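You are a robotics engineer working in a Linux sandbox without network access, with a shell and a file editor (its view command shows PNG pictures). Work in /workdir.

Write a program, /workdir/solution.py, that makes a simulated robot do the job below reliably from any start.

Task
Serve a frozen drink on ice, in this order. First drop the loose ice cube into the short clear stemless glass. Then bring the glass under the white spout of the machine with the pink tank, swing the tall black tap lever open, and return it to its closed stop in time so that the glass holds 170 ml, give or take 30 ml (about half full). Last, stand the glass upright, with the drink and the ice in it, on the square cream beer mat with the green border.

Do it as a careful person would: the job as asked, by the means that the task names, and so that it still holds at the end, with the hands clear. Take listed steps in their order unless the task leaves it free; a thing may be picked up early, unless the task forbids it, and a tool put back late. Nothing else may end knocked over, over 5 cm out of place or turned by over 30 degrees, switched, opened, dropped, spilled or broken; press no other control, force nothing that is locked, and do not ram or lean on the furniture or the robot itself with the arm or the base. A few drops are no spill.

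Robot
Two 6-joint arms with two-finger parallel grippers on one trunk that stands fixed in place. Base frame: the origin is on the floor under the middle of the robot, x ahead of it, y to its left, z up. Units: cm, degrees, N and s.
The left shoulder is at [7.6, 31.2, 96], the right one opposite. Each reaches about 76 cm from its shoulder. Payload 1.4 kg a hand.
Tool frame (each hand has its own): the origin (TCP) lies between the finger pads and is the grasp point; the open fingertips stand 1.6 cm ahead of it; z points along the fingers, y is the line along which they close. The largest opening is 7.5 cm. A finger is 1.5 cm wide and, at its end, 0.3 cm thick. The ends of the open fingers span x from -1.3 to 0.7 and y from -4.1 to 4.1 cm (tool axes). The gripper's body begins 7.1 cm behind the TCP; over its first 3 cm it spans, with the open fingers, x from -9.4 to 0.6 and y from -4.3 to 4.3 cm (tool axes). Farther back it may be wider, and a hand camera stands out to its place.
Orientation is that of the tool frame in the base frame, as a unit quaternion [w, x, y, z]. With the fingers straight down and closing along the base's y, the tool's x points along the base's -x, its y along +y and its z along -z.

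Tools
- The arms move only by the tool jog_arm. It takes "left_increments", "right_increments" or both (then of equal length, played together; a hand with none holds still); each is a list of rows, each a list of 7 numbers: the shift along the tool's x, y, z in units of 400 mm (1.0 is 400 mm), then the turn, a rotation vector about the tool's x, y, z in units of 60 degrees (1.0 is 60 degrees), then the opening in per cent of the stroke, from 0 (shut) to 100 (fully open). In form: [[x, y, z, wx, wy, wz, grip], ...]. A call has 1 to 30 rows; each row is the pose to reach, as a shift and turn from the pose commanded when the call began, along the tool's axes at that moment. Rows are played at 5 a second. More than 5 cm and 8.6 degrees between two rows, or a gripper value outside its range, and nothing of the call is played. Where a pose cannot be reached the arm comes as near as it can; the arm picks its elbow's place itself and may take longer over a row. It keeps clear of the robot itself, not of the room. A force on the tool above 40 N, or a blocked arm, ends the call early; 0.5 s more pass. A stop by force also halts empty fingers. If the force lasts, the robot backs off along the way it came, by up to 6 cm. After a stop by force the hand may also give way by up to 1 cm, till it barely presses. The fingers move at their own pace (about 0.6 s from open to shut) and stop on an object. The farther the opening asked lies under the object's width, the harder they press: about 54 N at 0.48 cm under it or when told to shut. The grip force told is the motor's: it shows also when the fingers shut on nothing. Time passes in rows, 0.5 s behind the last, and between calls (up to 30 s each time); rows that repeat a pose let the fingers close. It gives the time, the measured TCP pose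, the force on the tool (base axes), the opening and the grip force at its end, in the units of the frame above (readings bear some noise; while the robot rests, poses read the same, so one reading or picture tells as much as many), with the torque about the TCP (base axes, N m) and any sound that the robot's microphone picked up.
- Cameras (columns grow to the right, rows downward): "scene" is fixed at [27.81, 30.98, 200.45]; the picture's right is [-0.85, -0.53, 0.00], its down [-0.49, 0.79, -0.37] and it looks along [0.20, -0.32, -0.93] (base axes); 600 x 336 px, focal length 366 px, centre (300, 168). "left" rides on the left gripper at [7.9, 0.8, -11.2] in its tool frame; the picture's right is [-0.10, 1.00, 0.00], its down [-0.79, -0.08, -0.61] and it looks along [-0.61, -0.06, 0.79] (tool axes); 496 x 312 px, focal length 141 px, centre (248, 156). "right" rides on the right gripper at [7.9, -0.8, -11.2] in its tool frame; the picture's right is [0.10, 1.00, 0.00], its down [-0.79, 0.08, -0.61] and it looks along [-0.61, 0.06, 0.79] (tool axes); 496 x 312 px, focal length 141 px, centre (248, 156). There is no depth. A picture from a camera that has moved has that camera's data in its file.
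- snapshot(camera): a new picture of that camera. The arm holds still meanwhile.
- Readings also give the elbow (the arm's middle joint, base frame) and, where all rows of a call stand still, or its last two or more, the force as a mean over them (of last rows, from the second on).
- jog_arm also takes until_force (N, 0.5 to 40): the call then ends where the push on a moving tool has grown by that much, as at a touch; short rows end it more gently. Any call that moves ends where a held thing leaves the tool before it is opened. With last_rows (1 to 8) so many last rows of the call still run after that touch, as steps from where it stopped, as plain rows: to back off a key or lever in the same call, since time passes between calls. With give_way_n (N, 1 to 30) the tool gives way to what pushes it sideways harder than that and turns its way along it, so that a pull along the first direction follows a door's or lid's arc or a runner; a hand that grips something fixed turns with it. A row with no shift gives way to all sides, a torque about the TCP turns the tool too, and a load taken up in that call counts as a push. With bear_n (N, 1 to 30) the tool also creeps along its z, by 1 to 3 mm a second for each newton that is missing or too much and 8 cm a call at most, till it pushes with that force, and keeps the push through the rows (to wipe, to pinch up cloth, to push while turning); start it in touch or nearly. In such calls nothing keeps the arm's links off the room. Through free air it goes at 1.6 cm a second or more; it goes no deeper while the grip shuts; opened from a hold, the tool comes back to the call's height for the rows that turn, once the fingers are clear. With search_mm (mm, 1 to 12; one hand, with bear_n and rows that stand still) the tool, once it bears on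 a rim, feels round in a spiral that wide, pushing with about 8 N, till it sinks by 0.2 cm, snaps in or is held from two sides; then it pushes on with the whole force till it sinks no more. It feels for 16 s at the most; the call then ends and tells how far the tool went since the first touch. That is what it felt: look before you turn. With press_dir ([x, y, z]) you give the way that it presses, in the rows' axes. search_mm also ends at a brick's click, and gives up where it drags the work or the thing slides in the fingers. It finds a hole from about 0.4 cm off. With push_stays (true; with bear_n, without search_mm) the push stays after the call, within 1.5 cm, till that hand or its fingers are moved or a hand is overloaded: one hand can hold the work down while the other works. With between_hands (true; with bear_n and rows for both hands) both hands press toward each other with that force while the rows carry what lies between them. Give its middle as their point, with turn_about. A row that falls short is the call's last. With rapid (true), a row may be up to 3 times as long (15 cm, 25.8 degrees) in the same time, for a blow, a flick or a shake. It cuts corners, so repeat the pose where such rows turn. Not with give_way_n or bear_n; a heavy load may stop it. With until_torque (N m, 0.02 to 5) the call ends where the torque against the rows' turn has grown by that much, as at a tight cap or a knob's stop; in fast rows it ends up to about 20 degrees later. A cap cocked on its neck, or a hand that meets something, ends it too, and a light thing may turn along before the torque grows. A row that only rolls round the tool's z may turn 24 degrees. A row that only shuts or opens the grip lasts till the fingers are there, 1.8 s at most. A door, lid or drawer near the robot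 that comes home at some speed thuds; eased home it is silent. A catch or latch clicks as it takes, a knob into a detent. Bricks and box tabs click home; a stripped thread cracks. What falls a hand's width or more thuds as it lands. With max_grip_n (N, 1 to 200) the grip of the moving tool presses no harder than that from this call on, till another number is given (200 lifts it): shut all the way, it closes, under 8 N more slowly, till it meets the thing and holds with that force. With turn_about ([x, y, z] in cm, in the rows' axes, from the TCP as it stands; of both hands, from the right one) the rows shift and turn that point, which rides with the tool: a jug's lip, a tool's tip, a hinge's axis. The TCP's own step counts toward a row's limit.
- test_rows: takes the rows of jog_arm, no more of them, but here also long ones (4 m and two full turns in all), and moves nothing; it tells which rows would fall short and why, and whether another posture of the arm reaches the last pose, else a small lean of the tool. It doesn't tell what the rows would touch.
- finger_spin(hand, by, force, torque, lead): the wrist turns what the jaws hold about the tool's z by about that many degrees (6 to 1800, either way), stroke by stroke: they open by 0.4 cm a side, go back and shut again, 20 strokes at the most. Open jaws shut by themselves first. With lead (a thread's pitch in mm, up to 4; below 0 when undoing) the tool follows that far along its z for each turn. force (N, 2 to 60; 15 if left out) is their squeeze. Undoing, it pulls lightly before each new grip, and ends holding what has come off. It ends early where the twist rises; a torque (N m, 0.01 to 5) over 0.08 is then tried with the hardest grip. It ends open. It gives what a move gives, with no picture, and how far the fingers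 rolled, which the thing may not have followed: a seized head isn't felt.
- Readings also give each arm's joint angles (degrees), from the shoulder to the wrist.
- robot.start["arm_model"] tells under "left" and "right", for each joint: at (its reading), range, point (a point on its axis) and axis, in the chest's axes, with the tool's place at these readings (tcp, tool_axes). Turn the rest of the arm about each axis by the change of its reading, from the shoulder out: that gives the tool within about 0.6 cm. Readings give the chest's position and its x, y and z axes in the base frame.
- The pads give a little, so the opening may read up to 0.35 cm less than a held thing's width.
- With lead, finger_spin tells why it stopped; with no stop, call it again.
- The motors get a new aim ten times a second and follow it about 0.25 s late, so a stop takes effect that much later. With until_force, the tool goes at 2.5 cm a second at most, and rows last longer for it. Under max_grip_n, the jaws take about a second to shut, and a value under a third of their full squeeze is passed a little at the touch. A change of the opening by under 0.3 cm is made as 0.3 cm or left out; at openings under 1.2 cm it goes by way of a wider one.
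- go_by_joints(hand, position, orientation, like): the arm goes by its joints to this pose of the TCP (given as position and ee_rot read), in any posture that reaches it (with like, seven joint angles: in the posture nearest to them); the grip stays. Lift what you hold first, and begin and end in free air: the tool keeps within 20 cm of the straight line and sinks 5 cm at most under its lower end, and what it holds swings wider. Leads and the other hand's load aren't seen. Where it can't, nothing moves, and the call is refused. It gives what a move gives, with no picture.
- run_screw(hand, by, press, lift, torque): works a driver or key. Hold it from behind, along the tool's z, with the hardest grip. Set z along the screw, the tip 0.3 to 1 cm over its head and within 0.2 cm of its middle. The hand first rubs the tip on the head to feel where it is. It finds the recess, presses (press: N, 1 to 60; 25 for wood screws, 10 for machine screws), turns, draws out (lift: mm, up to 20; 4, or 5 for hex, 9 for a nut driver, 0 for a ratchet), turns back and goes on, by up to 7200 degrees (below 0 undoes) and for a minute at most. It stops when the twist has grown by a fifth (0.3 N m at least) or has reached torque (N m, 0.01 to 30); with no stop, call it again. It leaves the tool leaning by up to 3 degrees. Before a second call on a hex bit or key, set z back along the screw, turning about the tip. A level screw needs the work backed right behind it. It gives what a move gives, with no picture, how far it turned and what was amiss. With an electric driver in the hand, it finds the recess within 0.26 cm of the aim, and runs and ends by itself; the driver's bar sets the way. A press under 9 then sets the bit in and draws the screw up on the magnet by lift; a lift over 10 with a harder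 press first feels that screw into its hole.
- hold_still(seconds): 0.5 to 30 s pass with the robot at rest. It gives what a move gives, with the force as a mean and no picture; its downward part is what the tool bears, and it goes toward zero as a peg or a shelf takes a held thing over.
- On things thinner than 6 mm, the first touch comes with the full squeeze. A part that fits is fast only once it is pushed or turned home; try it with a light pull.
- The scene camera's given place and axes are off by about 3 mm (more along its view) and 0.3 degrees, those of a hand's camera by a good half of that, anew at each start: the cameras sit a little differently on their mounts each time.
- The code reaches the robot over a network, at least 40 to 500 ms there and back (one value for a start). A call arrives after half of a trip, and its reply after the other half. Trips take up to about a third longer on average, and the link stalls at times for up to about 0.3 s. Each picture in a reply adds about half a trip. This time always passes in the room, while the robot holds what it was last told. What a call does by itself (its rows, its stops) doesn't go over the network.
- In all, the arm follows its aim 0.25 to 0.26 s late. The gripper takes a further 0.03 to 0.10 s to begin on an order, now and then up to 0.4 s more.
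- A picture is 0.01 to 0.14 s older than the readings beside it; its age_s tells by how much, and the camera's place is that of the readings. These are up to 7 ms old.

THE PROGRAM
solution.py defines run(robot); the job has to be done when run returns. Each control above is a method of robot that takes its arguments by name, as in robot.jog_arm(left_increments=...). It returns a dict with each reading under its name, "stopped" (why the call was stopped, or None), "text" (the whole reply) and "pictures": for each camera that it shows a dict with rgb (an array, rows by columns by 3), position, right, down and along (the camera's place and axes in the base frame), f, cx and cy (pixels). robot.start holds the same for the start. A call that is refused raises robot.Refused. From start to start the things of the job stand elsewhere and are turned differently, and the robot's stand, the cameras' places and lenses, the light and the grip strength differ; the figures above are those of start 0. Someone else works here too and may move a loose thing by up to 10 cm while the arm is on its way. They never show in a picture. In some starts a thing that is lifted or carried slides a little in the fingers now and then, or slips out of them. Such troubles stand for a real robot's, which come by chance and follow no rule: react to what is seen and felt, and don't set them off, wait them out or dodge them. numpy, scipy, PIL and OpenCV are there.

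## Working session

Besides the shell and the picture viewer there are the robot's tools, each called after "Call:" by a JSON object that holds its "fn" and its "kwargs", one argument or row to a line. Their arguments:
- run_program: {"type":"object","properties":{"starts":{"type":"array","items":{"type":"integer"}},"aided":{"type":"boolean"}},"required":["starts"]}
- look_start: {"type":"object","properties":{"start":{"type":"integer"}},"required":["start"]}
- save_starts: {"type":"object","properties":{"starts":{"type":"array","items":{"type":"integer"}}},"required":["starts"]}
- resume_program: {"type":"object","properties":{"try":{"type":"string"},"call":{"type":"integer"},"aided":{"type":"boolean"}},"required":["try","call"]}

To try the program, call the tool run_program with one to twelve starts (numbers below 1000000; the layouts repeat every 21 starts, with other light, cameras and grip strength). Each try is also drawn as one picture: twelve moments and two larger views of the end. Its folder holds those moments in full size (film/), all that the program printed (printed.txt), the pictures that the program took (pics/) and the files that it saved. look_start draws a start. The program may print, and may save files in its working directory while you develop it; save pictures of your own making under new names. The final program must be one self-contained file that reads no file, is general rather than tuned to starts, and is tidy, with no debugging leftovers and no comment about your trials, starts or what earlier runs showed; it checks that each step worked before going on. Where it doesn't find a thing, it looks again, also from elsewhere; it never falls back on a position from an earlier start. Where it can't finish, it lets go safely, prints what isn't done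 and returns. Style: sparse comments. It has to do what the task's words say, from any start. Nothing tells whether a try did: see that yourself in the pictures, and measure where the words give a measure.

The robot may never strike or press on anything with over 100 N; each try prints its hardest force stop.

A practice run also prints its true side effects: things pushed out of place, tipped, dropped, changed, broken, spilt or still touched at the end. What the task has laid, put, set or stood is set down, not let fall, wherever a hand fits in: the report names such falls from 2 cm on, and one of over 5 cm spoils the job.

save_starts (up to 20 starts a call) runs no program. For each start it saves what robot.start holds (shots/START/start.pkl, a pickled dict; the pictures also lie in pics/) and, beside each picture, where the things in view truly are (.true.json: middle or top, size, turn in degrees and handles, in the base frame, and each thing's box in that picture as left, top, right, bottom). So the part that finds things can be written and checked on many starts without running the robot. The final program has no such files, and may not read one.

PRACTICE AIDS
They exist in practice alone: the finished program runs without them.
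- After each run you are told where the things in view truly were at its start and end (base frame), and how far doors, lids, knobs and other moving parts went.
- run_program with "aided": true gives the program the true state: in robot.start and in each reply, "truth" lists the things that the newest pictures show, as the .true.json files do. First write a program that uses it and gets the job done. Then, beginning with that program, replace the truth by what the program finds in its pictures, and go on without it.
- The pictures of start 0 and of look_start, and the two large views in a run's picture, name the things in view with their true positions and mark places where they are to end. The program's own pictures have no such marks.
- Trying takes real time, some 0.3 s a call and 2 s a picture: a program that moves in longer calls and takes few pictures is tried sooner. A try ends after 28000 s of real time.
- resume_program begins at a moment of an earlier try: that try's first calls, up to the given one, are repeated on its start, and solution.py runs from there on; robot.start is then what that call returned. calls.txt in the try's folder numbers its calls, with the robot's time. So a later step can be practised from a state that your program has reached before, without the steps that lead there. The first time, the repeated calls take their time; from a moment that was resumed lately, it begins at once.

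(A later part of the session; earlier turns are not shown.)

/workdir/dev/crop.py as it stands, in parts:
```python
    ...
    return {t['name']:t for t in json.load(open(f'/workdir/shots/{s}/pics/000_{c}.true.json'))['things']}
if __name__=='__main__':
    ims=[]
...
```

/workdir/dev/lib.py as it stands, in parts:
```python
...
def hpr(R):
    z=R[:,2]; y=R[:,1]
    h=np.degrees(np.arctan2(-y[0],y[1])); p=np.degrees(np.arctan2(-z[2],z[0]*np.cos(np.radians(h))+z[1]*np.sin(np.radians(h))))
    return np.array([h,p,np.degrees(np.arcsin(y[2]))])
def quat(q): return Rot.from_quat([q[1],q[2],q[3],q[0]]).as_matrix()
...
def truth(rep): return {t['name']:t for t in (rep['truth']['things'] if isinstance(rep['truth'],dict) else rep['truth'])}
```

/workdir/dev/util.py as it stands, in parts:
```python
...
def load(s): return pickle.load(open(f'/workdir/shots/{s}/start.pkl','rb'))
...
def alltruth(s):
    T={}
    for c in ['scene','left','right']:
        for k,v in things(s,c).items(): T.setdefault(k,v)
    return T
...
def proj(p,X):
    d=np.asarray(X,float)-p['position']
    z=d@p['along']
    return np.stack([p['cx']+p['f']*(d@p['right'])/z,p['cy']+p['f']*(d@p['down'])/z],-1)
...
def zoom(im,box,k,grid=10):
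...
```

Call:
{"fn": "run_program", "kwargs": {
  "starts": [2],
  "aided": true
}}

```text
start 2: the program ran to its end; ended at 49 s after 35 calls; force stops 0; side effects: none; picture: runs/004_start2/film.png
truly, at the start (base frame, cm): ice cube middle [50.9, 15.0, 91.2], turned 158.0 degrees; juice glass middle [49.6, -3.6, 94.6], turned -113.0 degrees; beer mat middle [60.9, 14.2, 90.1], turned 58.0 degrees; wine valve stopper middle [48.4, 33.0, 91.5], turned 90.0 degrees; finished riesling bottle middle [55.0, 45.0, 105.1], turned -90.0 degrees; frozen drink machine stir switch middle [66.3, -21.5, 109.4], turned to -20.0 degrees (shut -20.0, open 20.0); lid middle [55.0, 45.0, 119.5], turned -90.0 degrees; tongs middle [55.5, 65.3, 91.5], turned 100.0 degrees; mixer cabinet left door middle [48.9, 28.7, 47.0], turned to 0.0 degrees (shut 0.0, open 100.0); frozen drink tap middle [59.2, -29.0, 126.5], turned to -0.0 degrees (shut 0.0, open 35.0)
truly, at the end (base frame, cm): ice cube middle [50.9, 15.0, 91.2], turned 158.0 degrees; juice glass middle [49.6, -3.6, 94.6], turned -113.0 degrees; beer mat middle [60.9, 14.2, 90.1], turned 58.0 degrees; frozen drink tap middle [59.2, -29.0, 126.5], turned to -0.0 degrees (shut 0.0, open 35.0); frozen drink machine stir switch middle [66.3, -21.5, 109.4], turned to -20.0 degrees (shut -20.0, open 20.0); frozen drink machine middle [77.0, -29.0, 117.3], turned -90.0 degrees; soda carbonator head middle [75.8, -3.0, 120.9], slid to 0.12 (shut 0.0, open 4.0); wine valve stopper middle [48.4, 33.0, 91.5], turned 90.0 degrees; soda carbonator gas button middle [83.6, -3.0, 126.2], slid to -0.0 (shut 0.0, open 0.3); soda carbonator middle [80.2, -3.0, 108.0], turned -90.0 degrees; soda carbonator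 gas valve middle [89.9, -4.3, 127.0], turned to 0.0 degrees (shut 0.0, open 90.0)
truly, parts that move: frozen drink machine stir switch turns from -20 (shut) to 20 (open) degrees: -20 at the start, -20 to -20 on the way, -20 at the end; mixer cabinet left door turns from 0 (shut) to 100 (open) degrees: 0 at the start, 0 to 0 on the way, 0 at the end; frozen drink tap turns from 0 (shut) to 35 (open) degrees: -0 at the start, -0 to -0 on the way, -0 at the end; glass froster frost button slides from 0 (shut) to 3 (open) mm: -0 at the start, -0 to -0 on the way, -0 at the end; soda carbonator head slides from 0 (shut) to 40 (open) mm: 1.2 at the start, 1.2 to 1.2 on the way, 1.2 at the end; frozen drink machine chill switch turns from -20 (shut) to 20 (open) degrees: -20 at the start, -20 to -20 on the way, -20 at the end; wine dispenser red wine button slides from 0 (shut) to 3 (open) mm: -0 at the start, -0 to -0 on the way, -0 at the end; soda carbonator gas valve turns from 0 (shut) to 90 (open) degrees: 0 at the start, 0 to 0 on the way, 0 at the end
left_contact_force', 'left_torque', 'left_grip_width', 'left_grasp_force', 'left_joint angles', 'left_elbow', 'right_position', 'right_ee_rot', 'right_contact_force', 'right_torque', 'right_grip_width', 'right_grasp_force', 'right_joint angles', 'right_elbow', "right joints allow a turn about the tool's z of", 'chest position', 'chest axes', 'truth', 'pictures']) dict_keys([])
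t=5.2 left at [ 32.2   30.05 104.58] [-0.11 80.6   0.01] err [ 0.2   0.05 -0.42] [ 0.01  0.6  -0.11] F [-0.6, 1.0, -2.7] w 7.49 0.0
t=8.7 right at [ 41.45 -25.21 120.64] [19.16 44.8  -0.12] err [-0.55 -0.21  0.64] [-0.04 -0.23 -0.84] F [-0.4, -0.2, 0.7] w 7.49 0.1
t=12.2 right at [ 39.72  -9.72 110.46] [32.   43.84 -0.13] err [0.38 0.1  0.46] [ 0.49 -1.05  0.81] F [0.4, 0.2, 2.2] w 7.49 0.0
t=14.7 right at [ 39.36  -9.73 101.54] [31.06 30.98 -0.25] err [ 0.02  0.09 -0.46] [-0.72  0.71 -0.14] F [5.5, 3.1, 2.9] w 7.49 0.1
t=17.1 right at [ 40.93  -8.77 100.4 ] [31.26 19.15  0.12] err [-0.12  0.01  0.4 ] [ 0.54 -0.66  0.07] F [-1.8, 1.0, 2.4] w 7.49 0.1
t=19.2 right at [43.26 -7.25 98.31] [31.45 20.74 -0.  ] err [-0.35 -0.02 -0.69] [-0.38  0.63  0.25] F [-4.6, -2.5, -0.3] w 7.49 0.0
t=21.1 right at [43.83 -7.1  99.29] [30.95 19.83  0.08] err [0.22 0.13 0.29] [ 0.16 -0.1  -0.25] F [-3.4, -1.8, -2.0] w 7.49 0.2
t=23.0 right at [45.21 -6.35 98.86] [30.89 20.25  0.1 ] err [-0.11 -0.16 -0.14] [-0.04  0.27 -0.31] F [-6.7, -3.2, -1.4] w 7.49 0.1
t=26.2 right at [ 39.75  -9.45 103.48] [31.29 19.2  -0.03] err [0.41 0.37 0.48] [ 0.39 -0.7   0.09] F [3.0, 1.3, 1.7] w 7.49 0.0
t=29.2 right at [ 44.64 -29.21 107.7 ] [ 0.48 25.01 -0.31] err [-0.36 -0.21 -0.3 ] [-0.31  0.    0.48] F [-2.5, 1.2, -3.0] w 7.49 0.1
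t=31.8 right at [ 51.74 -28.97 103.8 ] [-0.22 20.78 -0.12] err [-0.26  0.03 -0.2 ] [-0.12  0.78 -0.23] F [-5.1, -0.4, -0.5] w 7.49 0.0
t=35.0 right at [ 48.64 -29.11 119.37] [-0.17  5.27  0.15] err [ 0.64 -0.11 -0.63] [ 0.15  0.27 -0.17] F [-0.4, -0.4, -2.7] w 7.49 0.1
t=37.8 right at [ 47.49 -29.12 129.75] [-0.08 -0.97  0.08] err [-0.51 -0.12  0.75] [ 0.08 -0.97 -0.08] F [-2.5, 0.1, -4.7] w 7.49 0.1
t=40.0 right at [ 52.93 -28.97 129.05] [0.08 0.4  0.08] err [-0.07  0.03  0.05] [0.08 0.4  0.08] F [-2.5, -0.1, -3.7] w 7.49 0.1
t=43.6 left at [ 38.17  25.28 112.28] [-9.32 67.35 -0.94] err [-6.83  5.28 -7.72] [ 2.22 12.2  10.54] F [3.8, 0.2, 5.5] w 7.49 0.1
t=47.7 left at [ 44.82   0.16 105.36] [-49.56  29.9   -0.17] err [-0.18  0.16  0.36] [-0.19  0.07  0.44] F [3.0, -1.7, 3.9] w 7.49 0.0
taken
```

```bash
cd /workdir; R=runs/004_start2; ls $R $R/pics; head -40 $R/printed.txt | cut -c1-400; cat $R/calls.txt | head -50 | cut -c1-200; cat > dev/sheet.py <<'E'
import sys,cv2,glob,numpy as np
def sheet(files,out,cols=3,k=1.0):
    ims=[]
    for f in files:
        im=cv2.imread(f) if isinstance(f,str) else f
        if isinstance(f,str):
            if 'scene' not in f and 'film' not in f: im=im[::-1,::-1].copy()
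        im=cv2.resize(im,None,fx=k,fy=k,interpolation=cv2.INTER_CUBIC)
        if isinstance(f,str): cv2.putText(im,f.split('/')[-1][:-4],(5,18),0,0.55,(0,255,255),2)
        ims.append(im)
    H=max(i.shape[0] for i in ims); W=max(i.shape[1] for i in ims)
    ims=[cv2.copyMakeBorder(i,0,H-i.shape[0],0,W-i.shape[1],0) for i in ims]
    while len(ims)%cols: ims.append(np.zeros_like(ims[0]))
    cv2.imwrite(out,np.vstack([np.hstack(ims[i:i+cols]) for i in range(0,len(ims),cols)]))
if __name__=='__main__':
    sheet(sys.argv[4:],sys.argv[1],int(sys.argv[2]),float(sys.argv[3]))
E
python3 dev/sheet.py out/a.png 3 1 $(ls $R/pics/*right.png $R/pics/*left.png| grep -v 000_)
```

```text
runs/004_start2:
calls.txt
film
film.png
log.pkl
pics
printed.txt
solution.py

runs/004_start2/pics:
000_left.json
000_left.png
000_right.json
000_right.png
000_scene.json
000_scene.png
004_scene.json
004_scene.png
006_right.json
006_right.png
009_right.json
009_right.png
011_right.json
011_right.png
013_right.json
013_right.png
016_right.json
016_right.png
018_right.json
018_right.png
021_right.json
021_right.png
022_scene.json
022_scene.png
026_right.json
026_right.png
028_right.json
028_right.png
031_right.json
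031_right.png
033_right.json
033_right.png
035_right.json
035_right.png
037_scene.json
037_scene.png
039_left.json
039_left.png
042_left.json
042_left.png
043_scene.json
043_scene.png
t=2.5 right at [ 31.88 -30.14 104.46] [ 0.22 80.82 -0.13] err [-0.12 -0.14 -0.54] [-0.13  0.82  0.22] F [-0.1, 0.8, -2.2] w 7.49 0.1
clock: 2.5
left_position: [39.69, 30.13, 88.63]
left_ee_rot: [0.0, -0.001, 1.0, -0.003]
left_contact_force: [0.0, -0.4, 0.0]
left_torque: [-0.01, 0.0, 0.01]
left_grip_width: 7.49
left_grasp_force: 0.0
left_joint angles: [-0.3, 26.6, 0.0, 93.1, 60.2, 89.7, -0.2]
left_elbow: [19.8, 30.09, 119.59]
right_position: [31.88, -30.14, 104.46]
right_ee_rot: [0.08, -0.002, 0.997, -0.001]
right_contact_force: [-0.1, 0.8, -2.2]
right_torque: [-0.03, -0.05, 0.0]
right_grip_width: 7.49
right_grasp_force: 0.1
right_joint angles: [-0.2, 0.0, 0.0, 88.9, 81.9, 90.0, -0.4]
right_elbow: [7.99, -30.0, 122.4]
right joints allow a turn about the tool's z of: [120.0, -120.0]
chest position: [0.02, 0.02, 95.98]
chest axes: [[1.0, 0.0, 0.0], [0.0, 1.0, 0.0], [0.0, 0.0, 1.0]]
dict_keys(['stopped', 'text', 'clock', 'left_position', 'left_ee_rot', 'left_contact_force', 'left_torque', 'left_grip_width', 'left_grasp_force', 'left_joint angles', 'left_elbow', 'right_position', 'right_ee_rot', 'right_contact_force', 'right_torque', 'right_grip_width', 'right_grasp_force', 'right_joint angles', 'right_elbow', "right joints allow a turn about the tool's z of", 'chest position'
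t=5.2 left at [ 32.2   30.05 104.58] [-0.11 80.6   0.01] err [ 0.2   0.05 -0.42] [ 0.01  0.6  -0.11] F [-0.6, 1.0, -2.7] w 7.49 0.0
t=8.7 right at [ 41.45 -25.21 120.64] [19.16 44.8  -0.12] err [-0.55 -0.21  0.64] [-0.04 -0.23 -0.84] F [-0.4, -0.2, 0.7] w 7.49 0.1
t=12.2 right at [ 39.72  -9.72 110.46] [32.   43.84 -0.13] err [0.38 0.1  0.46] [ 0.49 -1.05  0.81] F [0.4, 0.2, 2.2] w 7.49 0.0
t=14.7 right at [ 39.36  -9.73 101.54] [31.06 30.98 -0.25] err [ 0.02  0.09 -0.46] [-0.72  0.71 -0.14] F [5.5, 3.1, 2.9] w 7.49 0.1
t=17.1 right at [ 40.93  -8.77 100.4 ] [31.26 19.15  0.12] err [-0.12  0.01  0.4 ] [ 0.54 -0.66  0.07] F [-1.8, 1.0, 2.4] w 7.49 0.1
t=19.2 right at [43.26 -7.25 98.31] [31.45 20.74 -0.  ] err [-0.35 -0.02 -0.69] [-0.38  0.63  0.25] F [-4.6, -2.5, -0.3] w 7.49 0.0
t=21.1 right at [43.83 -7.1  99.29] [30.95 19.83  0.08] err [0.22 0.13 0.29] [ 0.16 -0.1  -0.25] F [-3.4, -1.8, -2.0] w 7.49 0.2
t=23.0 right at [45.21 -6.35 98.86] [30.89 20.25  0.1 ] err [-0.11 -0.16 -0.14] [-0.04  0.27 -0.31] F [-6.7, -3.2, -1.4] w 7.49 0.1
t=26.2 right at [ 39.75  -9.45 103.48] [31.29 19.2  -0.03] err [0.41 0.37 0.48] [ 0.39 -0.7   0.09] F [3.0, 1.3, 1.7] w 7.49 0.0
t=29.2 right at [ 44.64 -29.21 107.7 ] [ 0.48 25.01 -0.31] err [-0.36 -0.21 -0.3 ] [-0.31  0.    0.48] F [-2.5, 1.2, -3.0] w 7.49 0.1
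t=31.8 right at [ 51.74 -28.97 103.8 ] [-0.22 20.78 -0.12] err [-0.26  0.03 -0.2 ] [-0.12  0.78 -0.23] F [-5.1, -0.4, -0.5] w 7.49 0.0
t=35.0 right at [ 48.64 -29.11 119.37] [-0.17  5.27  0.15] err [ 0.64 -0.11 -0.63] [ 0.15  0.27 -0.17] F [-0.4, -0.4, -2.7] w 7.49 0.1
t=37.8 right at [ 47.49 -29.12 129.75] [-0.08 -0.97  0.08] err [-0.51 -0.12  0.75] [ 0.08 -0.97 -0.08] F [-2.5, 0.1, -4.7] w 7.49 0.1
t=40.0 right at [ 52.93 -28.97 129.05] [0.08 0.4  0.08] err [-0.07  0.03  0.05] [0.08 0.4  0.08] F [-2.5, -0.1, -3.7] w 7.49 0.1
t=43.6 left at [ 38.17  25.28 112.28] [-9.32 67.35 -0.94] err [-6.83  5.28 -7.72] [ 2.22 12.2  10.54] F [3.8, 0.2, 5.5] w 7.49 0.1
t=47.7 left at [ 44.82   0.16 105.36] [-49.56  29.9   -0.17] err [-0.18  0.16  0.36] [-0.19  0.07  0.44] F [3.0, -1.7, 3.9] w 7.49 0.0
taken
1 2.5 s jog_arm
2 5.2 s jog_arm
3 5.6 s snapshot
4 8.7 s jog_arm
5 9.1 s snapshot
6 12.2 s jog_arm
7 12.6 s snapshot
8 14.7 s jog_arm
9 15.1 s snapshot
10 17.1 s jog_arm
11 17.5 s snapshot
12 19.2 s jog_arm
13 19.6 s snapshot
14 21.1 s jog_arm
15 21.5 s snapshot
16 23.0 s jog_arm
17 23.4 s snapshot
18 24.0 s snapshot
19 26.2 s jog_arm
20 29.2 s jog_arm
21 29.6 s snapshot
22 31.8 s jog_arm
23 32.1 s snapshot
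24 35.0 s jog_arm
25 35.5 s snapshot
26 37.8 s jog_arm
27 38.1 s snapshot
28 40.0 s jog_arm
29 40.4 s snapshot
30 41.1 s snapshot
31 43.6 s jog_arm
32 44.0 s snapshot
33 47.7 s jog_arm
34 48.2 s snapshot
35 48.8 s snapshot
```

View /workdir/out/a.png

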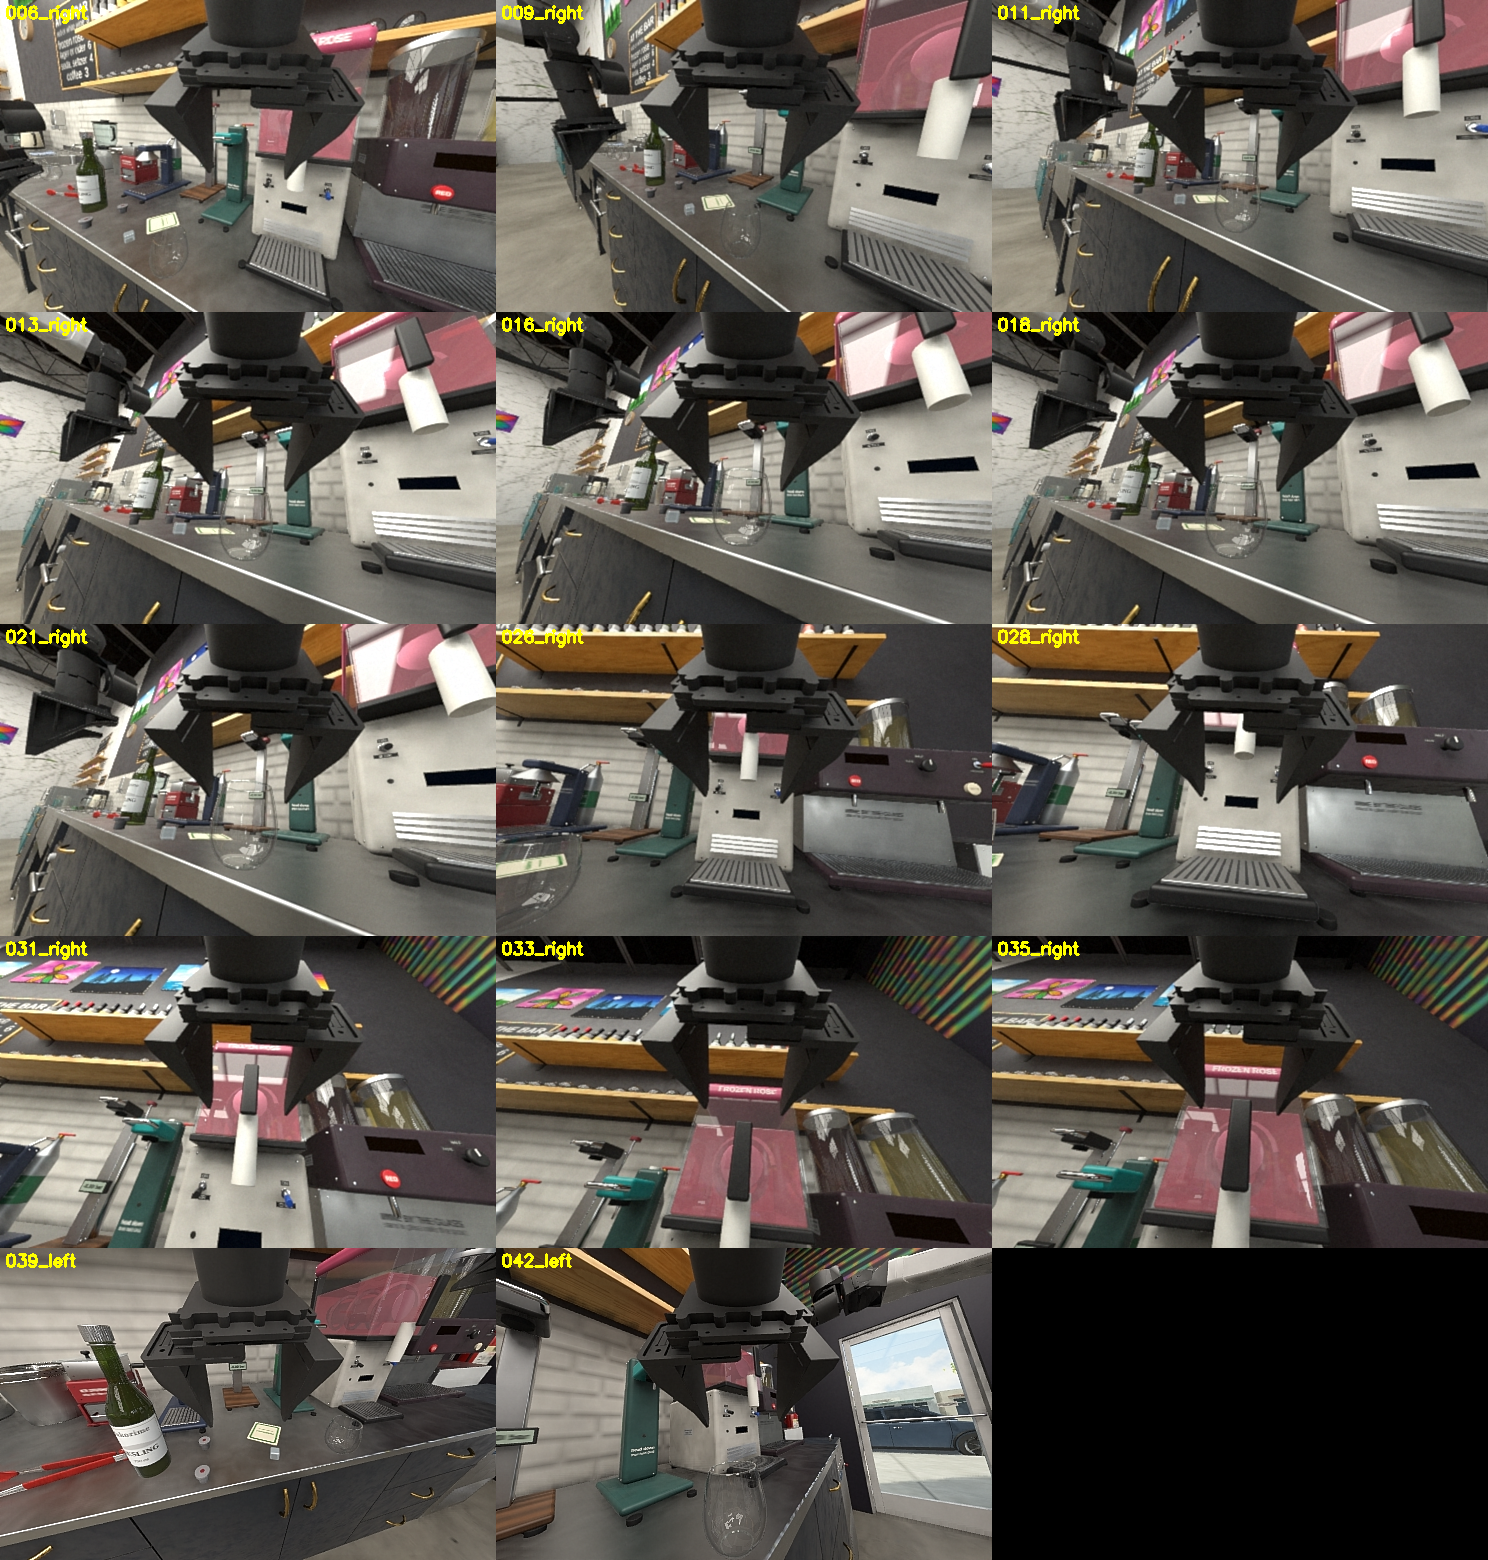

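```bash
cd /workdir/dev; python3 - <<'E'
from util import *
from sheet import sheet
R='/workdir/runs/004_start2/pics/'
ims=[]
for f,(x,y) in [('006_right',(168,250)),('009_right',(244,230)),('011_right',(244,200)),('016_right',(244,195)),('021_right',(242,200)),('042_left',(240,255))]:
    im=cv2.imread(R+f+'.png')[::-1,::-1].copy()
    ims.append(zoom(im,(x-55,y-55,x+55,y+55),4,0))
sheet(ims,'/workdir/out/a.png',3)
E
python3 sheet.py ../out/b.png 2 1.2 ../runs/004_start2/pics/0{04,22,37,43}_scene.png
```

```text
(no output)
```

View /workdir/out/a.png

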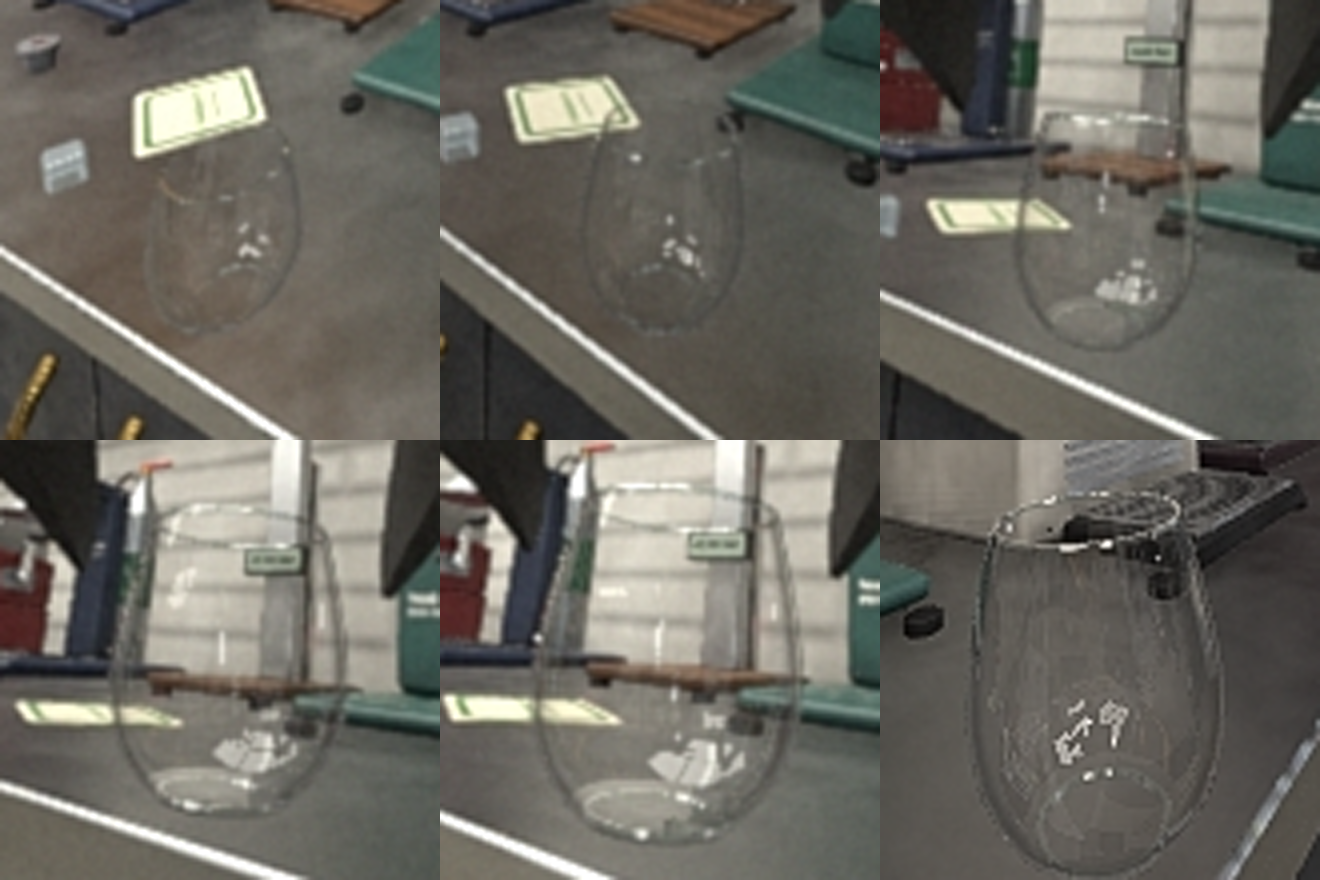

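View /workdir/out/b.png

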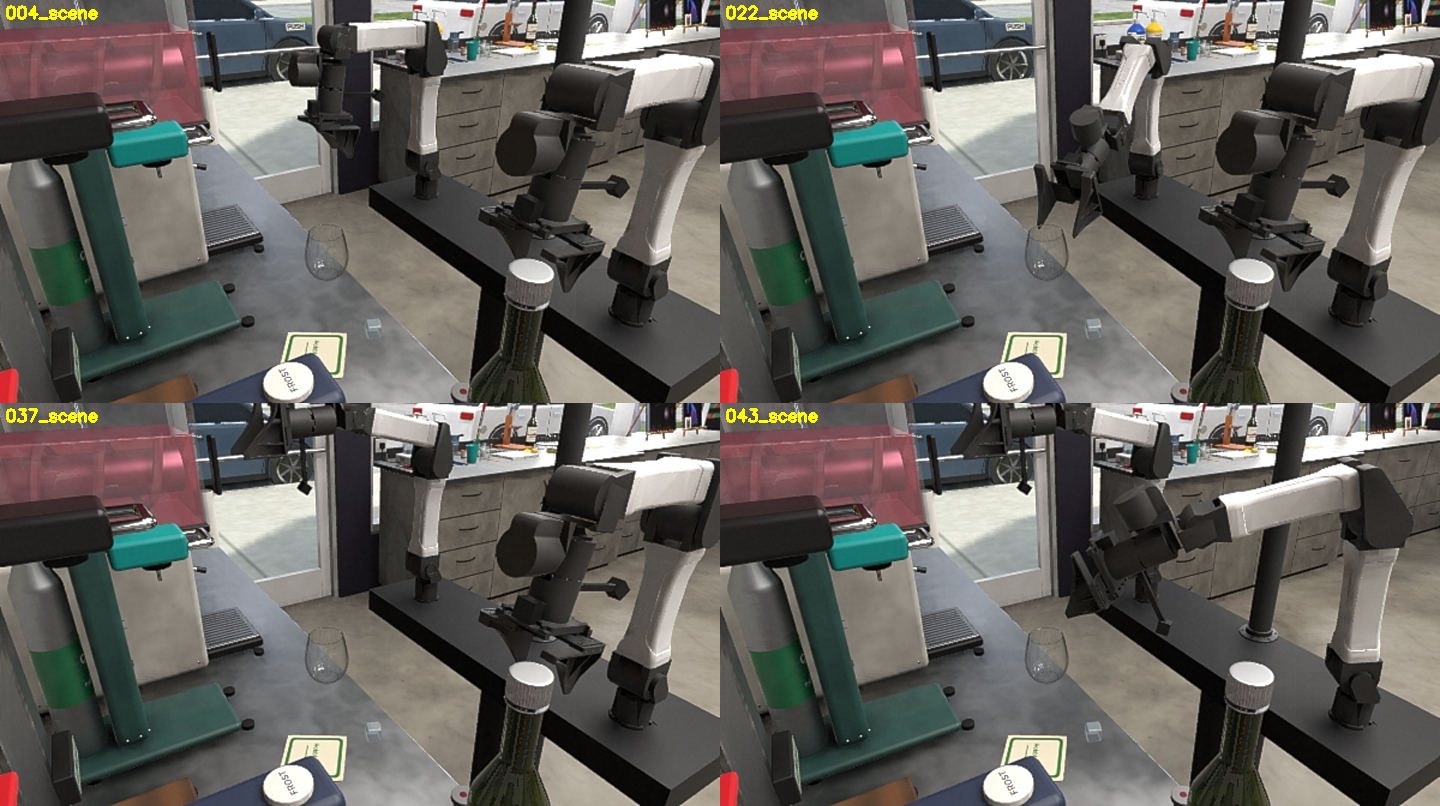

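```bash
cd /workdir/dev; cat > fitprof.py <<'E'
from util import *
from scipy.interpolate import PchipInterpolator as PI
from scipy.optimize import minimize
from scipy import ndimage as nd
np.set_printoptions(precision=2,suppress=True)
Z=np.array([0,0.6,1.5,2.5,3.5,5,6.5,8,9.2]); r0=np.array([2.1,2.9,3.6,4.0,4.1,4.0,3.75,3.45,3.15])
def outline(p,c,r):
    f=PI(Z,r); z=np.linspace(0.1,9.1,40); rr=f(z); dr=f(z,1)
    C=p['position']-c; D=np.hypot(*C[:2]); a=np.arctan2(C[1],C[0])
    cs=(rr-dr*(z-C[2]))/D; ok=abs(cs)<1; ph=np.arccos(np.clip(cs,-1,1))
    P=[np.stack([rr*np.cos(a+s*ph),rr*np.sin(a+s*ph),z],1) for s in(1,-1)]
    t=np.linspace(0,2*np.pi,40,endpoint=False)
    P.append(np.stack([r[-1]*np.cos(t),r[-1]*np.sin(t),0*t+9.2],1))
    return proj(p,np.vstack(P)+c),np.r_[ok,ok,np.ones(40)]
data=[]
for s in [2,3,4,7,8,12,13,14,15,20,23,24,25,35,36,38,11,33]:
    p=load(s)['pictures']['scene']; c=np.array(alltruth(s)['juice glass']['centre']); c[2]=90
    g=np.log(p['rgb'].astype(np.float32).mean(2)+10)
    k=cv2.getStructuringElement(cv2.MORPH_ELLIPSE,(5,5))
    bh=np.minimum(cv2.morphologyEx(cv2.GaussianBlur(g,(0,0),0.6),cv2.MORPH_BLACKHAT,k),0.2)
    data.append([p,c,bh,np.zeros(2)])
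def sc(d,r,o):
    uv,w=outline(d[0],d[1],r); uv=uv+o
    return (nd.map_coordinates(d[2],[uv[:,1],uv[:,0]],order=1)*w).mean()
r=r0
for it in range(3):
    for d in data:
        o=max(((a,b) for a in np.arange(-6,6,.5) for b in np.arange(-6,6,.5)),key=lambda o:sc(d,r,o))
        d[3]=minimize(lambda o:-sc(d,r,o),o,method='Nelder-Mead').x
    r=minimize(lambda r:-sum(sc(d,r,d[3]) for d in data),r,method='Powell',bounds=[(a-.5,a+.5) for a in r0]).x
    print(r,sum(sc(d,r,d[3]) for d in data))
print(np.array([d[3] for d in data]).mean(0),np.array([d[3] for d in data]).std(0))
ims=[]
for d in data[:12]:
    uv,w=outline(d[0],d[1],r); uv+=d[3]; m=uv.mean(0).astype(int)
    im=cv2.copyMakeBorder(d[0]['rgb'][...,::-1].copy(),50,50,50,50,0)
    c=cv2.resize(im[m[1]+50-40:m[1]+50+40,m[0]+50-32:m[0]+50+32],None,fx=5,fy=5,interpolation=cv2.INTER_CUBIC)
    for (u,v),k in zip(uv,w):
        if k: cv2.circle(c,(int((u-m[0]+32+.5)*5),int((v-m[1]+40+.5)*5)),1,(0,0,255),-1)
    ims.append(c)
from sheet import sheet
sheet(ims[:8],'../out/a.png',4)
f=PI(Z,r); z=np.linspace(0.4,9.2,881); V=np.cumsum(np.pi*(f(z)-0.1)**2*0.01)
for v in [100,140,170,200,V[-1]]: print(v,np.interp(v,V,z))
E
python3 fitprof.py
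```

```text
[2.23 2.45 3.12 3.5  3.67 3.81 3.62 3.32 3.16] 1.9297716957301039
[2.25 2.42 3.15 3.54 3.79 3.77 3.54 3.23 3.11] 2.4883587652735932
[2.23 2.41 3.19 3.55 3.8  3.76 3.53 3.22 3.1 ] 2.501565491991581
[-0.21 -0.55] [1.41 1.77]
100 3.5231398734563393
140 4.457775686093506
170 5.167118636322127
200 5.901853689792927
308.50518645723884 9.2
```

View /workdir/out/a.png

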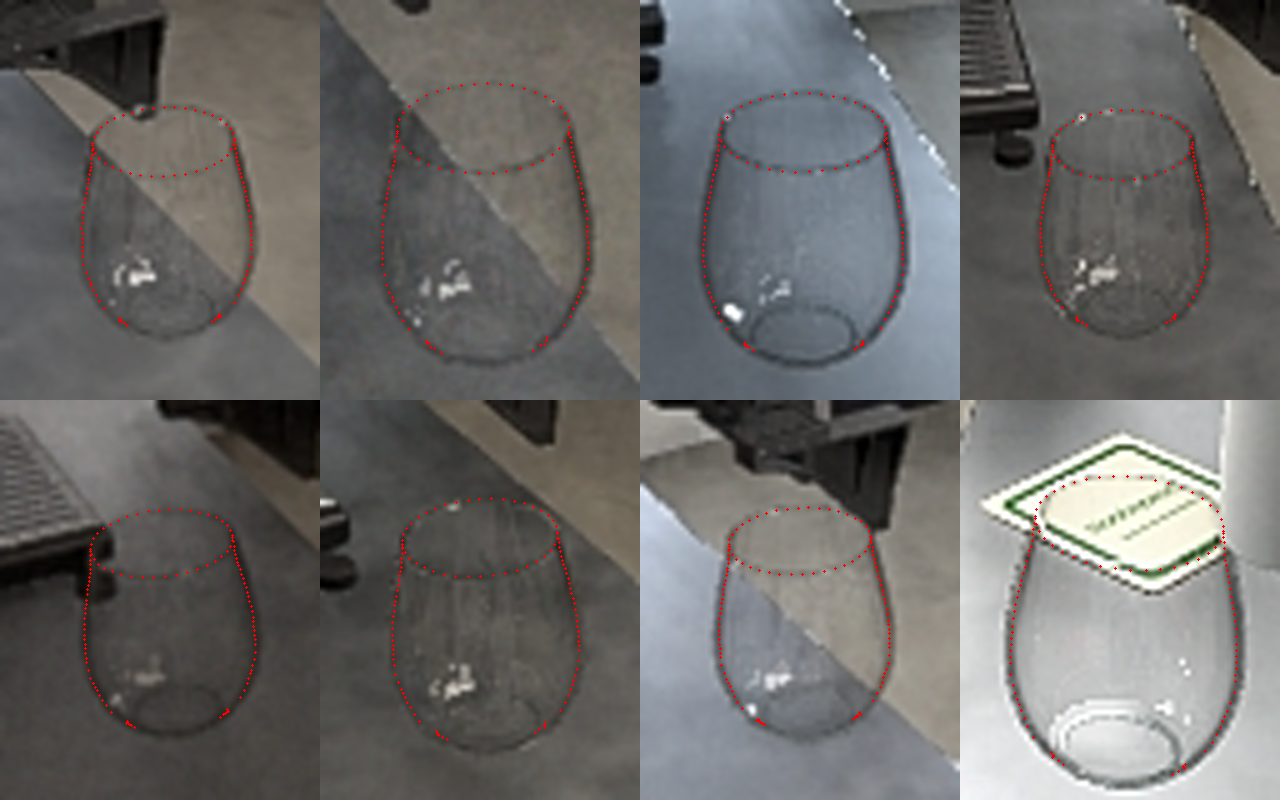

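```bash
cd /workdir/dev; cat > pnp.py <<'E'
from util import *
from lib import *
from scipy.optimize import least_squares
import itertools,sys
def corners(t):
    s=np.array(t['size'])/2; Q=Rot.from_euler('z',t['yaw'],degrees=True).as_matrix()
    return np.array(t['centre'])+(np.array(list(itertools.product([-1,1],repeat=3)))*s)@Q.T
def moved(p,x,tcp):
    Q=Rot.from_rotvec(x[:3],degrees=True).as_matrix()
    return dict(p,position=tcp+Q@(p['position']-tcp)+x[3:],right=Q@p['right'],down=Q@p['down'],along=Q@p['along'])
def fit(p,T,tcp,verbose=False):
    use=[t for t in T if 'box' in t and 'size' in t and t['name'] in('ice cube','beer mat','wine valve stopper','lid','juice glass','finished riesling bottle') and t.get('tilt',0)==0 and t['box'][0]>0 and t['box'][1]>0 and t['box'][2]<496 and t['box'][3]<312]
    if len(use)<3: return None
    def res(x):
        q=moved(p,x,tcp); o=[]
        for t in use:
            uv=proj(q,corners(t)); o+=list(np.r_[uv.min(0),uv.max(0)]-t['box'])
        return np.r_[o,x[3:]*0.2]
    r=least_squares(res,np.zeros(6),loss='soft_l1')
    if verbose: print([t['name'] for t in use],r.fun)
    return r.x,np.sqrt((r.fun**2).mean()),len(use)
if __name__=='__main__':
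  for tag,rep in pickle.load(open(sys.argv[1],'rb')):
    if tag.startswith('snap') and 'scene' not in tag:
        h=tag.split()[1]; st=rep['state']; T=rep['truth']; T=T['things'] if isinstance(T,dict) else T
        print(tag,st[h+'_position'],hpr(quat(st[h+'_ee_rot'])),fit(rep['pictures'][h],T,np.array(st[h+'_position']),len(sys.argv)>2))
E
python3 pnp.py ../runs/004_start2/log.pkl v; python3 -c "
import pickle
L=pickle.load(open('../runs/004_start2/log.pkl','rb'))
print(L[-2][1].keys()); print(L[-2][1]['text']); print(L[-5][1]['text']);  print(L[-2][1]['truth'])"
```

```text
snap right  [41.45, -25.21, 120.64] [19.16 44.8  -0.12] None
snap right  [39.72, -9.72, 110.46] [32.   43.84 -0.13] None
snap right  [39.36, -9.73, 101.54] [31.06 30.98 -0.25] None
snap right  [40.93, -8.77, 100.4] [31.26 19.15  0.12] None
snap right  [43.26, -7.25, 98.31] [31.45 20.74 -0.  ] None
snap right  [43.83, -7.1, 99.29] [30.95 19.83  0.08] None
snap right  [45.21, -6.35, 98.86] [30.89 20.25  0.1 ] None
snap right  [44.64, -29.21, 107.7] [ 0.48 25.01 -0.31] None
snap right  [51.74, -28.97, 103.8] [-0.22 20.78 -0.12] None
snap right  [48.64, -29.11, 119.37] [-0.17  5.27  0.15] None
snap right  [47.49, -29.12, 129.75] [-0.08 -0.97  0.08] None
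snap right  [52.93, -28.97, 129.05] [0.08 0.4  0.08] None
snap left  [38.17, 25.28, 112.28] [-9.32 67.35 -0.94] None
snap left  [44.82, 0.16, 105.36] [-49.56  29.9   -0.17] None
dict_keys(['stopped', 'text', 'taken', 'truth', 'pictures', 'state'])
taken
clock: 43.6
left_position: [38.17, 25.28, 112.28]
left_ee_rot: [0.195, 0.078, 0.977, -0.024]
left_contact_force: [3.8, 0.2, 5.5]
left_torque: [0.01, 0.09, 0.02]
left_grip_width: 7.49
left_grasp_force: 0.1
left_joint angles: [7.8, 9.8, 0.0, 59.9, 87.8, 88.6, -1.0]
left_elbow: [12.4, 29.11, 122.01]
left hand out of reach, approached as far as the arm can: row 6 (row 6: joint 4 at its end (1 is at the shoulder); short by 1.8 cm and 2.0 degrees)
right_position: [52.97, -28.98, 129.07]
right_ee_rot: [0.705, 0.001, 0.709, 0.0]
right_contact_force: [-1.9, 0.2, -3.2]
right_torque: [-0.03, 0.0, 0.03]
right_grip_width: 7.49
right_grasp_force: 0.0
right_joint angles: [1.9, -3.4, 0.0, 80.7, 13.1, 91.9, 0.1]
right_elbow: [6.41, -29.99, 122.4]
left joints allow a turn about the tool's z of: [120.0, -120.0]
chest position: [0.02, 0.02, 95.98]
chest axes: [[1.0, 0.0, 0.0], [0.0, 1.0, 0.0], [0.0, 0.0, 1.0]]
[{'name': 'ice cube', 'centre': [50.9, 15.0, 91.2], 'size': [2.4, 2.4, 2.4], 'yaw': 158.0, 'tilt': 0, 'foot_top_z': [90.0, 92.4]}, {'name': 'juice glass', 'centre': [49.6, -3.6, 94.6], 'size': [8.2, 8.2, 9.2], 'yaw': -113.0, 'tilt': 0, 'foot_top_z': [90.0, 99.2]}, {'name': 'beer mat', 'centre': [60.9, 14.2, 90.1], 'size': [9.4, 9.4, 0.2], 'yaw': 58.0, 'tilt': 0, 'foot_top_z': [90.0, 90.2]}, {'name': 'frozen drink tap', 'centre': [59.2, -29.0, 126.5], 'handles': [[59.2, -29.0, 129.5]], 'moves': 'turns', 'axis': [0.0, -1.0, 0.0], 'pivot': [59.5, -29.0, 121.0], 'now': -0.0, 'shut_open': [0.0, 35.0]}, {'name': 'frozen drink machine stir switch',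 'centre': [66.3, -21.5, 109.4], 'handles': [[65.8, -21.5, 109.2]], 'moves': 'turns', 'axis': [0.0, 1.0, 0.0], 'pivot': [68.0, -21.5, 110.0], 'now': -20.0, 'shut_open': [-20.0, 20.0]}, {'name': 'frozen drink machine', 'centre': [77.0, -29.0, 117.3], 'size': [24.0, 42.0, 54.5], 'yaw': -90.0, 'tilt': 0, 'foot_top_z': [90.0, 144.5]}, {'name': 'soda carbonator head', 'centre': [75.8, -3.0, 120.9], 'handles': [[68.2, -3.0, 121.1]], 'moves': 'slides', 'axis': [0.0, 0.0, -1.0], 'now': 0.12, 'shut_open': [0.0, 4.0]}, {'name': 'wine valve stopper', 'centre': [48.4, 33.0, 91.5], 'size': [3.2, 3.2, 2.9], 'yaw': 90.0, 'tilt': 0, 'foot_top_z': [90.0, 92.9]}, {'name': 'soda carbonator gas button', 'centre': [83.6, -3.0, 126.2], 'handles': [[83.6, -3.0, 126.6]], 'moves': 'slides', 'axis': [0.0, 0.0, -1.0], 'now': -0.0, 'shut_open': [0.0, 0.3]}, {'name': 'soda carbonator', 'centre': [80.2, -3.0, 108.0], 'size': [14.0, 28.4, 36.0], 'yaw': -90.0, 'tilt': 0, 'foot_top_z': [90.0, 126.0]}, {'name': 'soda carbonator gas valve', 'centre': [89.9, -4.3, 127.0], 'handles': [[89.9, -6.2, 127.3]], 'moves': 'turns', 'axis': [0.0, 0.0, -1.0], 'pivot': [89.9, -3.0, 125.7], 'now': 0.0, 'shut_open': [0.0, 90.0]}]
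```

```bash
cd /workdir/dev; cat > manh.py <<'E'
from util import *
from lib import *
def segments(rgb,hand=True):
    g=np.sqrt(rgb.astype(np.float32).mean(2)); g=np.clip(g/np.percentile(g,98)*240,0,255).astype(np.uint8)
    g=cv2.resize(g,None,fx=2,fy=2,interpolation=cv2.INTER_CUBIC)
    s=cv2.createLineSegmentDetector(cv2.LSD_REFINE_STD,0.6,0.6,1.0).detect(g)[0].reshape(-1,2,2)
    s=(s+0.5)/2
    L=np.linalg.norm(s[:,0]-s[:,1],axis=1); m=s.mean(1)
    keep=L>12
    if hand: keep&=~((abs(m[:,0]-248)<118)&(m[:,1]>130+np.maximum(0,abs(m[:,0]-248)-55)))
    return s[keep],L[keep]
def square(p,hand=True):
    s,L=segments(p['rgb'],hand)
    A=np.stack([p['right'],p['down'],p['along']])
    d=np.concatenate([(s-[p['cx'],p['cy']])/p['f'],np.ones((len(s),2,1))],2)@A
    n=np.cross(d[:,0],d[:,1]); n/=np.linalg.norm(n,axis=1)[:,None]
    g=np.arange(-9,9.1,1.0); G=np.stack(np.meshgrid(g,g,g),-1).reshape(-1,3)
    Q=Rot.from_rotvec(G,degrees=True).as_matrix()
    e=np.abs(np.einsum('qij,nj->qni',Q,n)).min(2)
    sc=(np.exp(-0.5*(e/0.014)**2)*L).sum(1)
    Q=Q[np.argmax(sc*np.exp(-0.5*(np.linalg.norm(G,axis=1)/14)**2))]
    for sig in [0.02,0.015,0.01,0.01,0.007,0.007,0.007]:
        m=n@Q.T; k=np.abs(m).argmin(1); r=m[np.arange(len(m)),k]
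        J=np.cross(m,np.eye(3)[k]); w=L*np.minimum(L,60)/(1+(r/sig)**2)**2
        H=J.T@(J*w[:,None])
        Q=Rot.from_rotvec(-np.linalg.solve(H+np.eye(3),J.T@(w*r))).as_matrix()@Q
    return Q,np.linalg.eigvalsh(H),(s,k,abs(r)<0.012)
def turned(p,Q,tcp):
    return dict(p,position=tcp+Q@(p['position']-tcp),right=Q@p['right'],down=Q@p['down'],along=Q@p['along'])
if __name__=='__main__':
  import sys
  from sheet import sheet
  from pnp import corners
  ims=[]; T=truth(pickle.load(open(sys.argv[1],'rb'))[0][1])
  for tag,rep in pickle.load(open(sys.argv[1],'rb')):
    if tag.startswith('snap'):
        h=tag.split()[1]; st=rep['state']; p=rep['pictures'][h]
        Q,ev,(s,k,ok)=square(p,h!='scene')
        if h=='scene': print('scene',Rot.from_matrix(Q).as_rotvec(degrees=True)); continue
        R=quat(st[h+'_ee_rot']); w=Rot.from_matrix(Q).as_rotvec(degrees=True)
        print(tag,st[h+'_position'],hpr(R),w,'tool',R.T@w,ev.round(),st[h+'_joint angles'])
        q=turned(p,Q,np.array(st[h+'_position']))
        im=cv2.resize(p['rgb'][...,::-1],None,fx=2,fy=2,interpolation=cv2.INTER_CUBIC)
        for a,kk,o in zip(s,k,ok):
            if o and 0: cv2.line(im,tuple((a[0]*2).astype(int)),tuple((a[1]*2).astype(int)),[(0,0,255),(0,255,0),(255,0,0)][kk],1)
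        ty=T['frozen drink tap']['centre'][1]
        pts=[corners(T[n]) for n in ('ice cube','beer mat')]+[np.array([[58.5,ty+a,z] for a in(-1.6,1.6) for z in(120.5,132)]+[[62,ty+a,111] for a in(-1.8,1.8)]+[[56,ty+a,93.5] for a in(-9,9)]+[[46,y,90] for y in range(-40,60,5)])]
        X=np.vstack(pts); X=X[(X-q['position'])@q['along']>1]
        for u in proj(q,X): cv2.circle(im,tuple((u*2).astype(int)),2,(0,0,255),-1)
        ims.append(im[::-1,::-1].copy())
  sheet([ims[i] for i in (0,1,6,8,10,12)],'../out/a.png',2,0.8)
E
python3 manh.py ../runs/004_start2/log.pkl
```

```text
scene [-0.11 -0.37 -0.03]
snap right  [41.45, -25.21, 120.64] [19.16 44.8  -0.12] [ 0.47  1.89 -0.94] tool [-0.09  1.64  1.41] [ 33064.  73801. 104539.] [4.1, 6.7, 0.0, 49.7, 79.4, 79.4, -10.8]
snap right  [39.72, -9.72, 110.46] [32.   43.84 -0.13] [-0.57  1.64 -0.96] tool [0.42 1.69 0.94] [ 13232.  44240. 108128.] [30.8, -2.0, 0.0, 87.6, 48.2, 89.1, -1.0]
snap right  [39.36, -9.73, 101.54] [31.06 30.98 -0.25] [-0.43  1.77 -0.7 ] tool [0.31 1.74 0.82] [ 14824.  33342. 120476.] [31.5, -13.6, 0.0, 126.4, 8.2, 90.5, 0.0]
snap right  [40.93, -8.77, 100.4] [31.26 19.15  0.12] [-0.38  1.75 -0.31] tool [0.1  1.7  0.65] [ 15883.  31440. 108418.] [31.3, -12.7, 0.0, 138.1, -16.1, 89.9, 0.1]
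snap right  [43.26, -7.25, 98.31] [31.45 20.74 -0.  ] [-0.33  1.96 -0.29] tool [0.01 1.84 0.79] [  9904.  22987. 105052.] [31.4, -3.8, 0.0, 134.4, -19.7, 90.0, 0.0]
snap right  [43.83, -7.1, 99.29] [30.95 19.83  0.08] [-0.36  1.79 -0.3 ] tool [0.07 1.72 0.68] [ 14294.  19322. 103441.] [31.3, -3.7, 0.0, 132.8, -19.3, 90.3, 0.2]
snap right  [45.21, -6.35, 98.86] [30.89 20.25  0.1 ] [-0.41  1.92 -0.21] tool [-0.02  1.86  0.67] [12668. 22950. 83701.] [31.2, 0.3, 0.0, 129.5, -19.5, 90.2, 0.1]
scene [-0.05 -0.37 -0.09]
snap right  [44.64, -29.21, 107.7] [ 0.48 25.01 -0.31] [ 0.93  1.44 -0.34] tool [-0.1   1.43  0.99] [ 14666.  36549. 133472.] [1.7, -18.7, 0.0, 120.6, 13.1, 91.3, 0.2]
snap right  [51.74, -28.97, 103.8] [-0.22 20.78 -0.12] [ 0.94  1.49 -0.46] tool [0.1  1.5  1.04] [ 19123.  45846. 141777.] [2.0, -3.6, 0.0, 121.0, -6.6, 92.1, 0.6]
snap right  [48.64, -29.11, 119.37] [-0.17  5.27  0.15] [ 1.06  1.5  -0.29] tool [0.2  1.5  1.08] [ 14045.  60332. 110341.] [2.0, -16.8, 0.0, 109.9, 2.2, 92.2, 0.4]
snap right  [47.49, -29.12, 129.75] [-0.08 -0.97  0.08] [ 1.1   1.51 -0.16] tool [0.19 1.51 1.09] [ 16671.  75134. 124124.] [2.0, -14.6, 0.0, 89.4, 14.3, 92.0, 0.0]
snap right  [52.93, -28.97, 129.05] [0.08 0.4  0.08] [ 1.06  1.63 -0.22] tool [0.22 1.63 1.07] [ 19330.  74640. 105556.] [1.9, -3.5, 0.0, 80.8, 13.1, 92.0, 0.1]
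scene [-0.07 -0.37 -0.07]
snap left  [38.17, 25.28, 112.28] [-9.32 67.35 -0.94] [-1.67 -2.02  1.36] tool [ 0.71 -2.29 -1.73] [ 15674.  33773. 115389.] [7.8, 9.8, 0.0, 59.9, 87.8, 88.6, -1.0]
snap left  [44.82, 0.16, 105.36] [-49.56  29.9   -0.17] [-1.51 -0.43  0.21] tool [ 0.15 -1.43 -0.67] [26065. 70895. 95551.] [33.6, 7.7, 0.0, 98.0, 15.1, 76.1, -8.1]
scene [-0.09 -0.34 -0.09]
```

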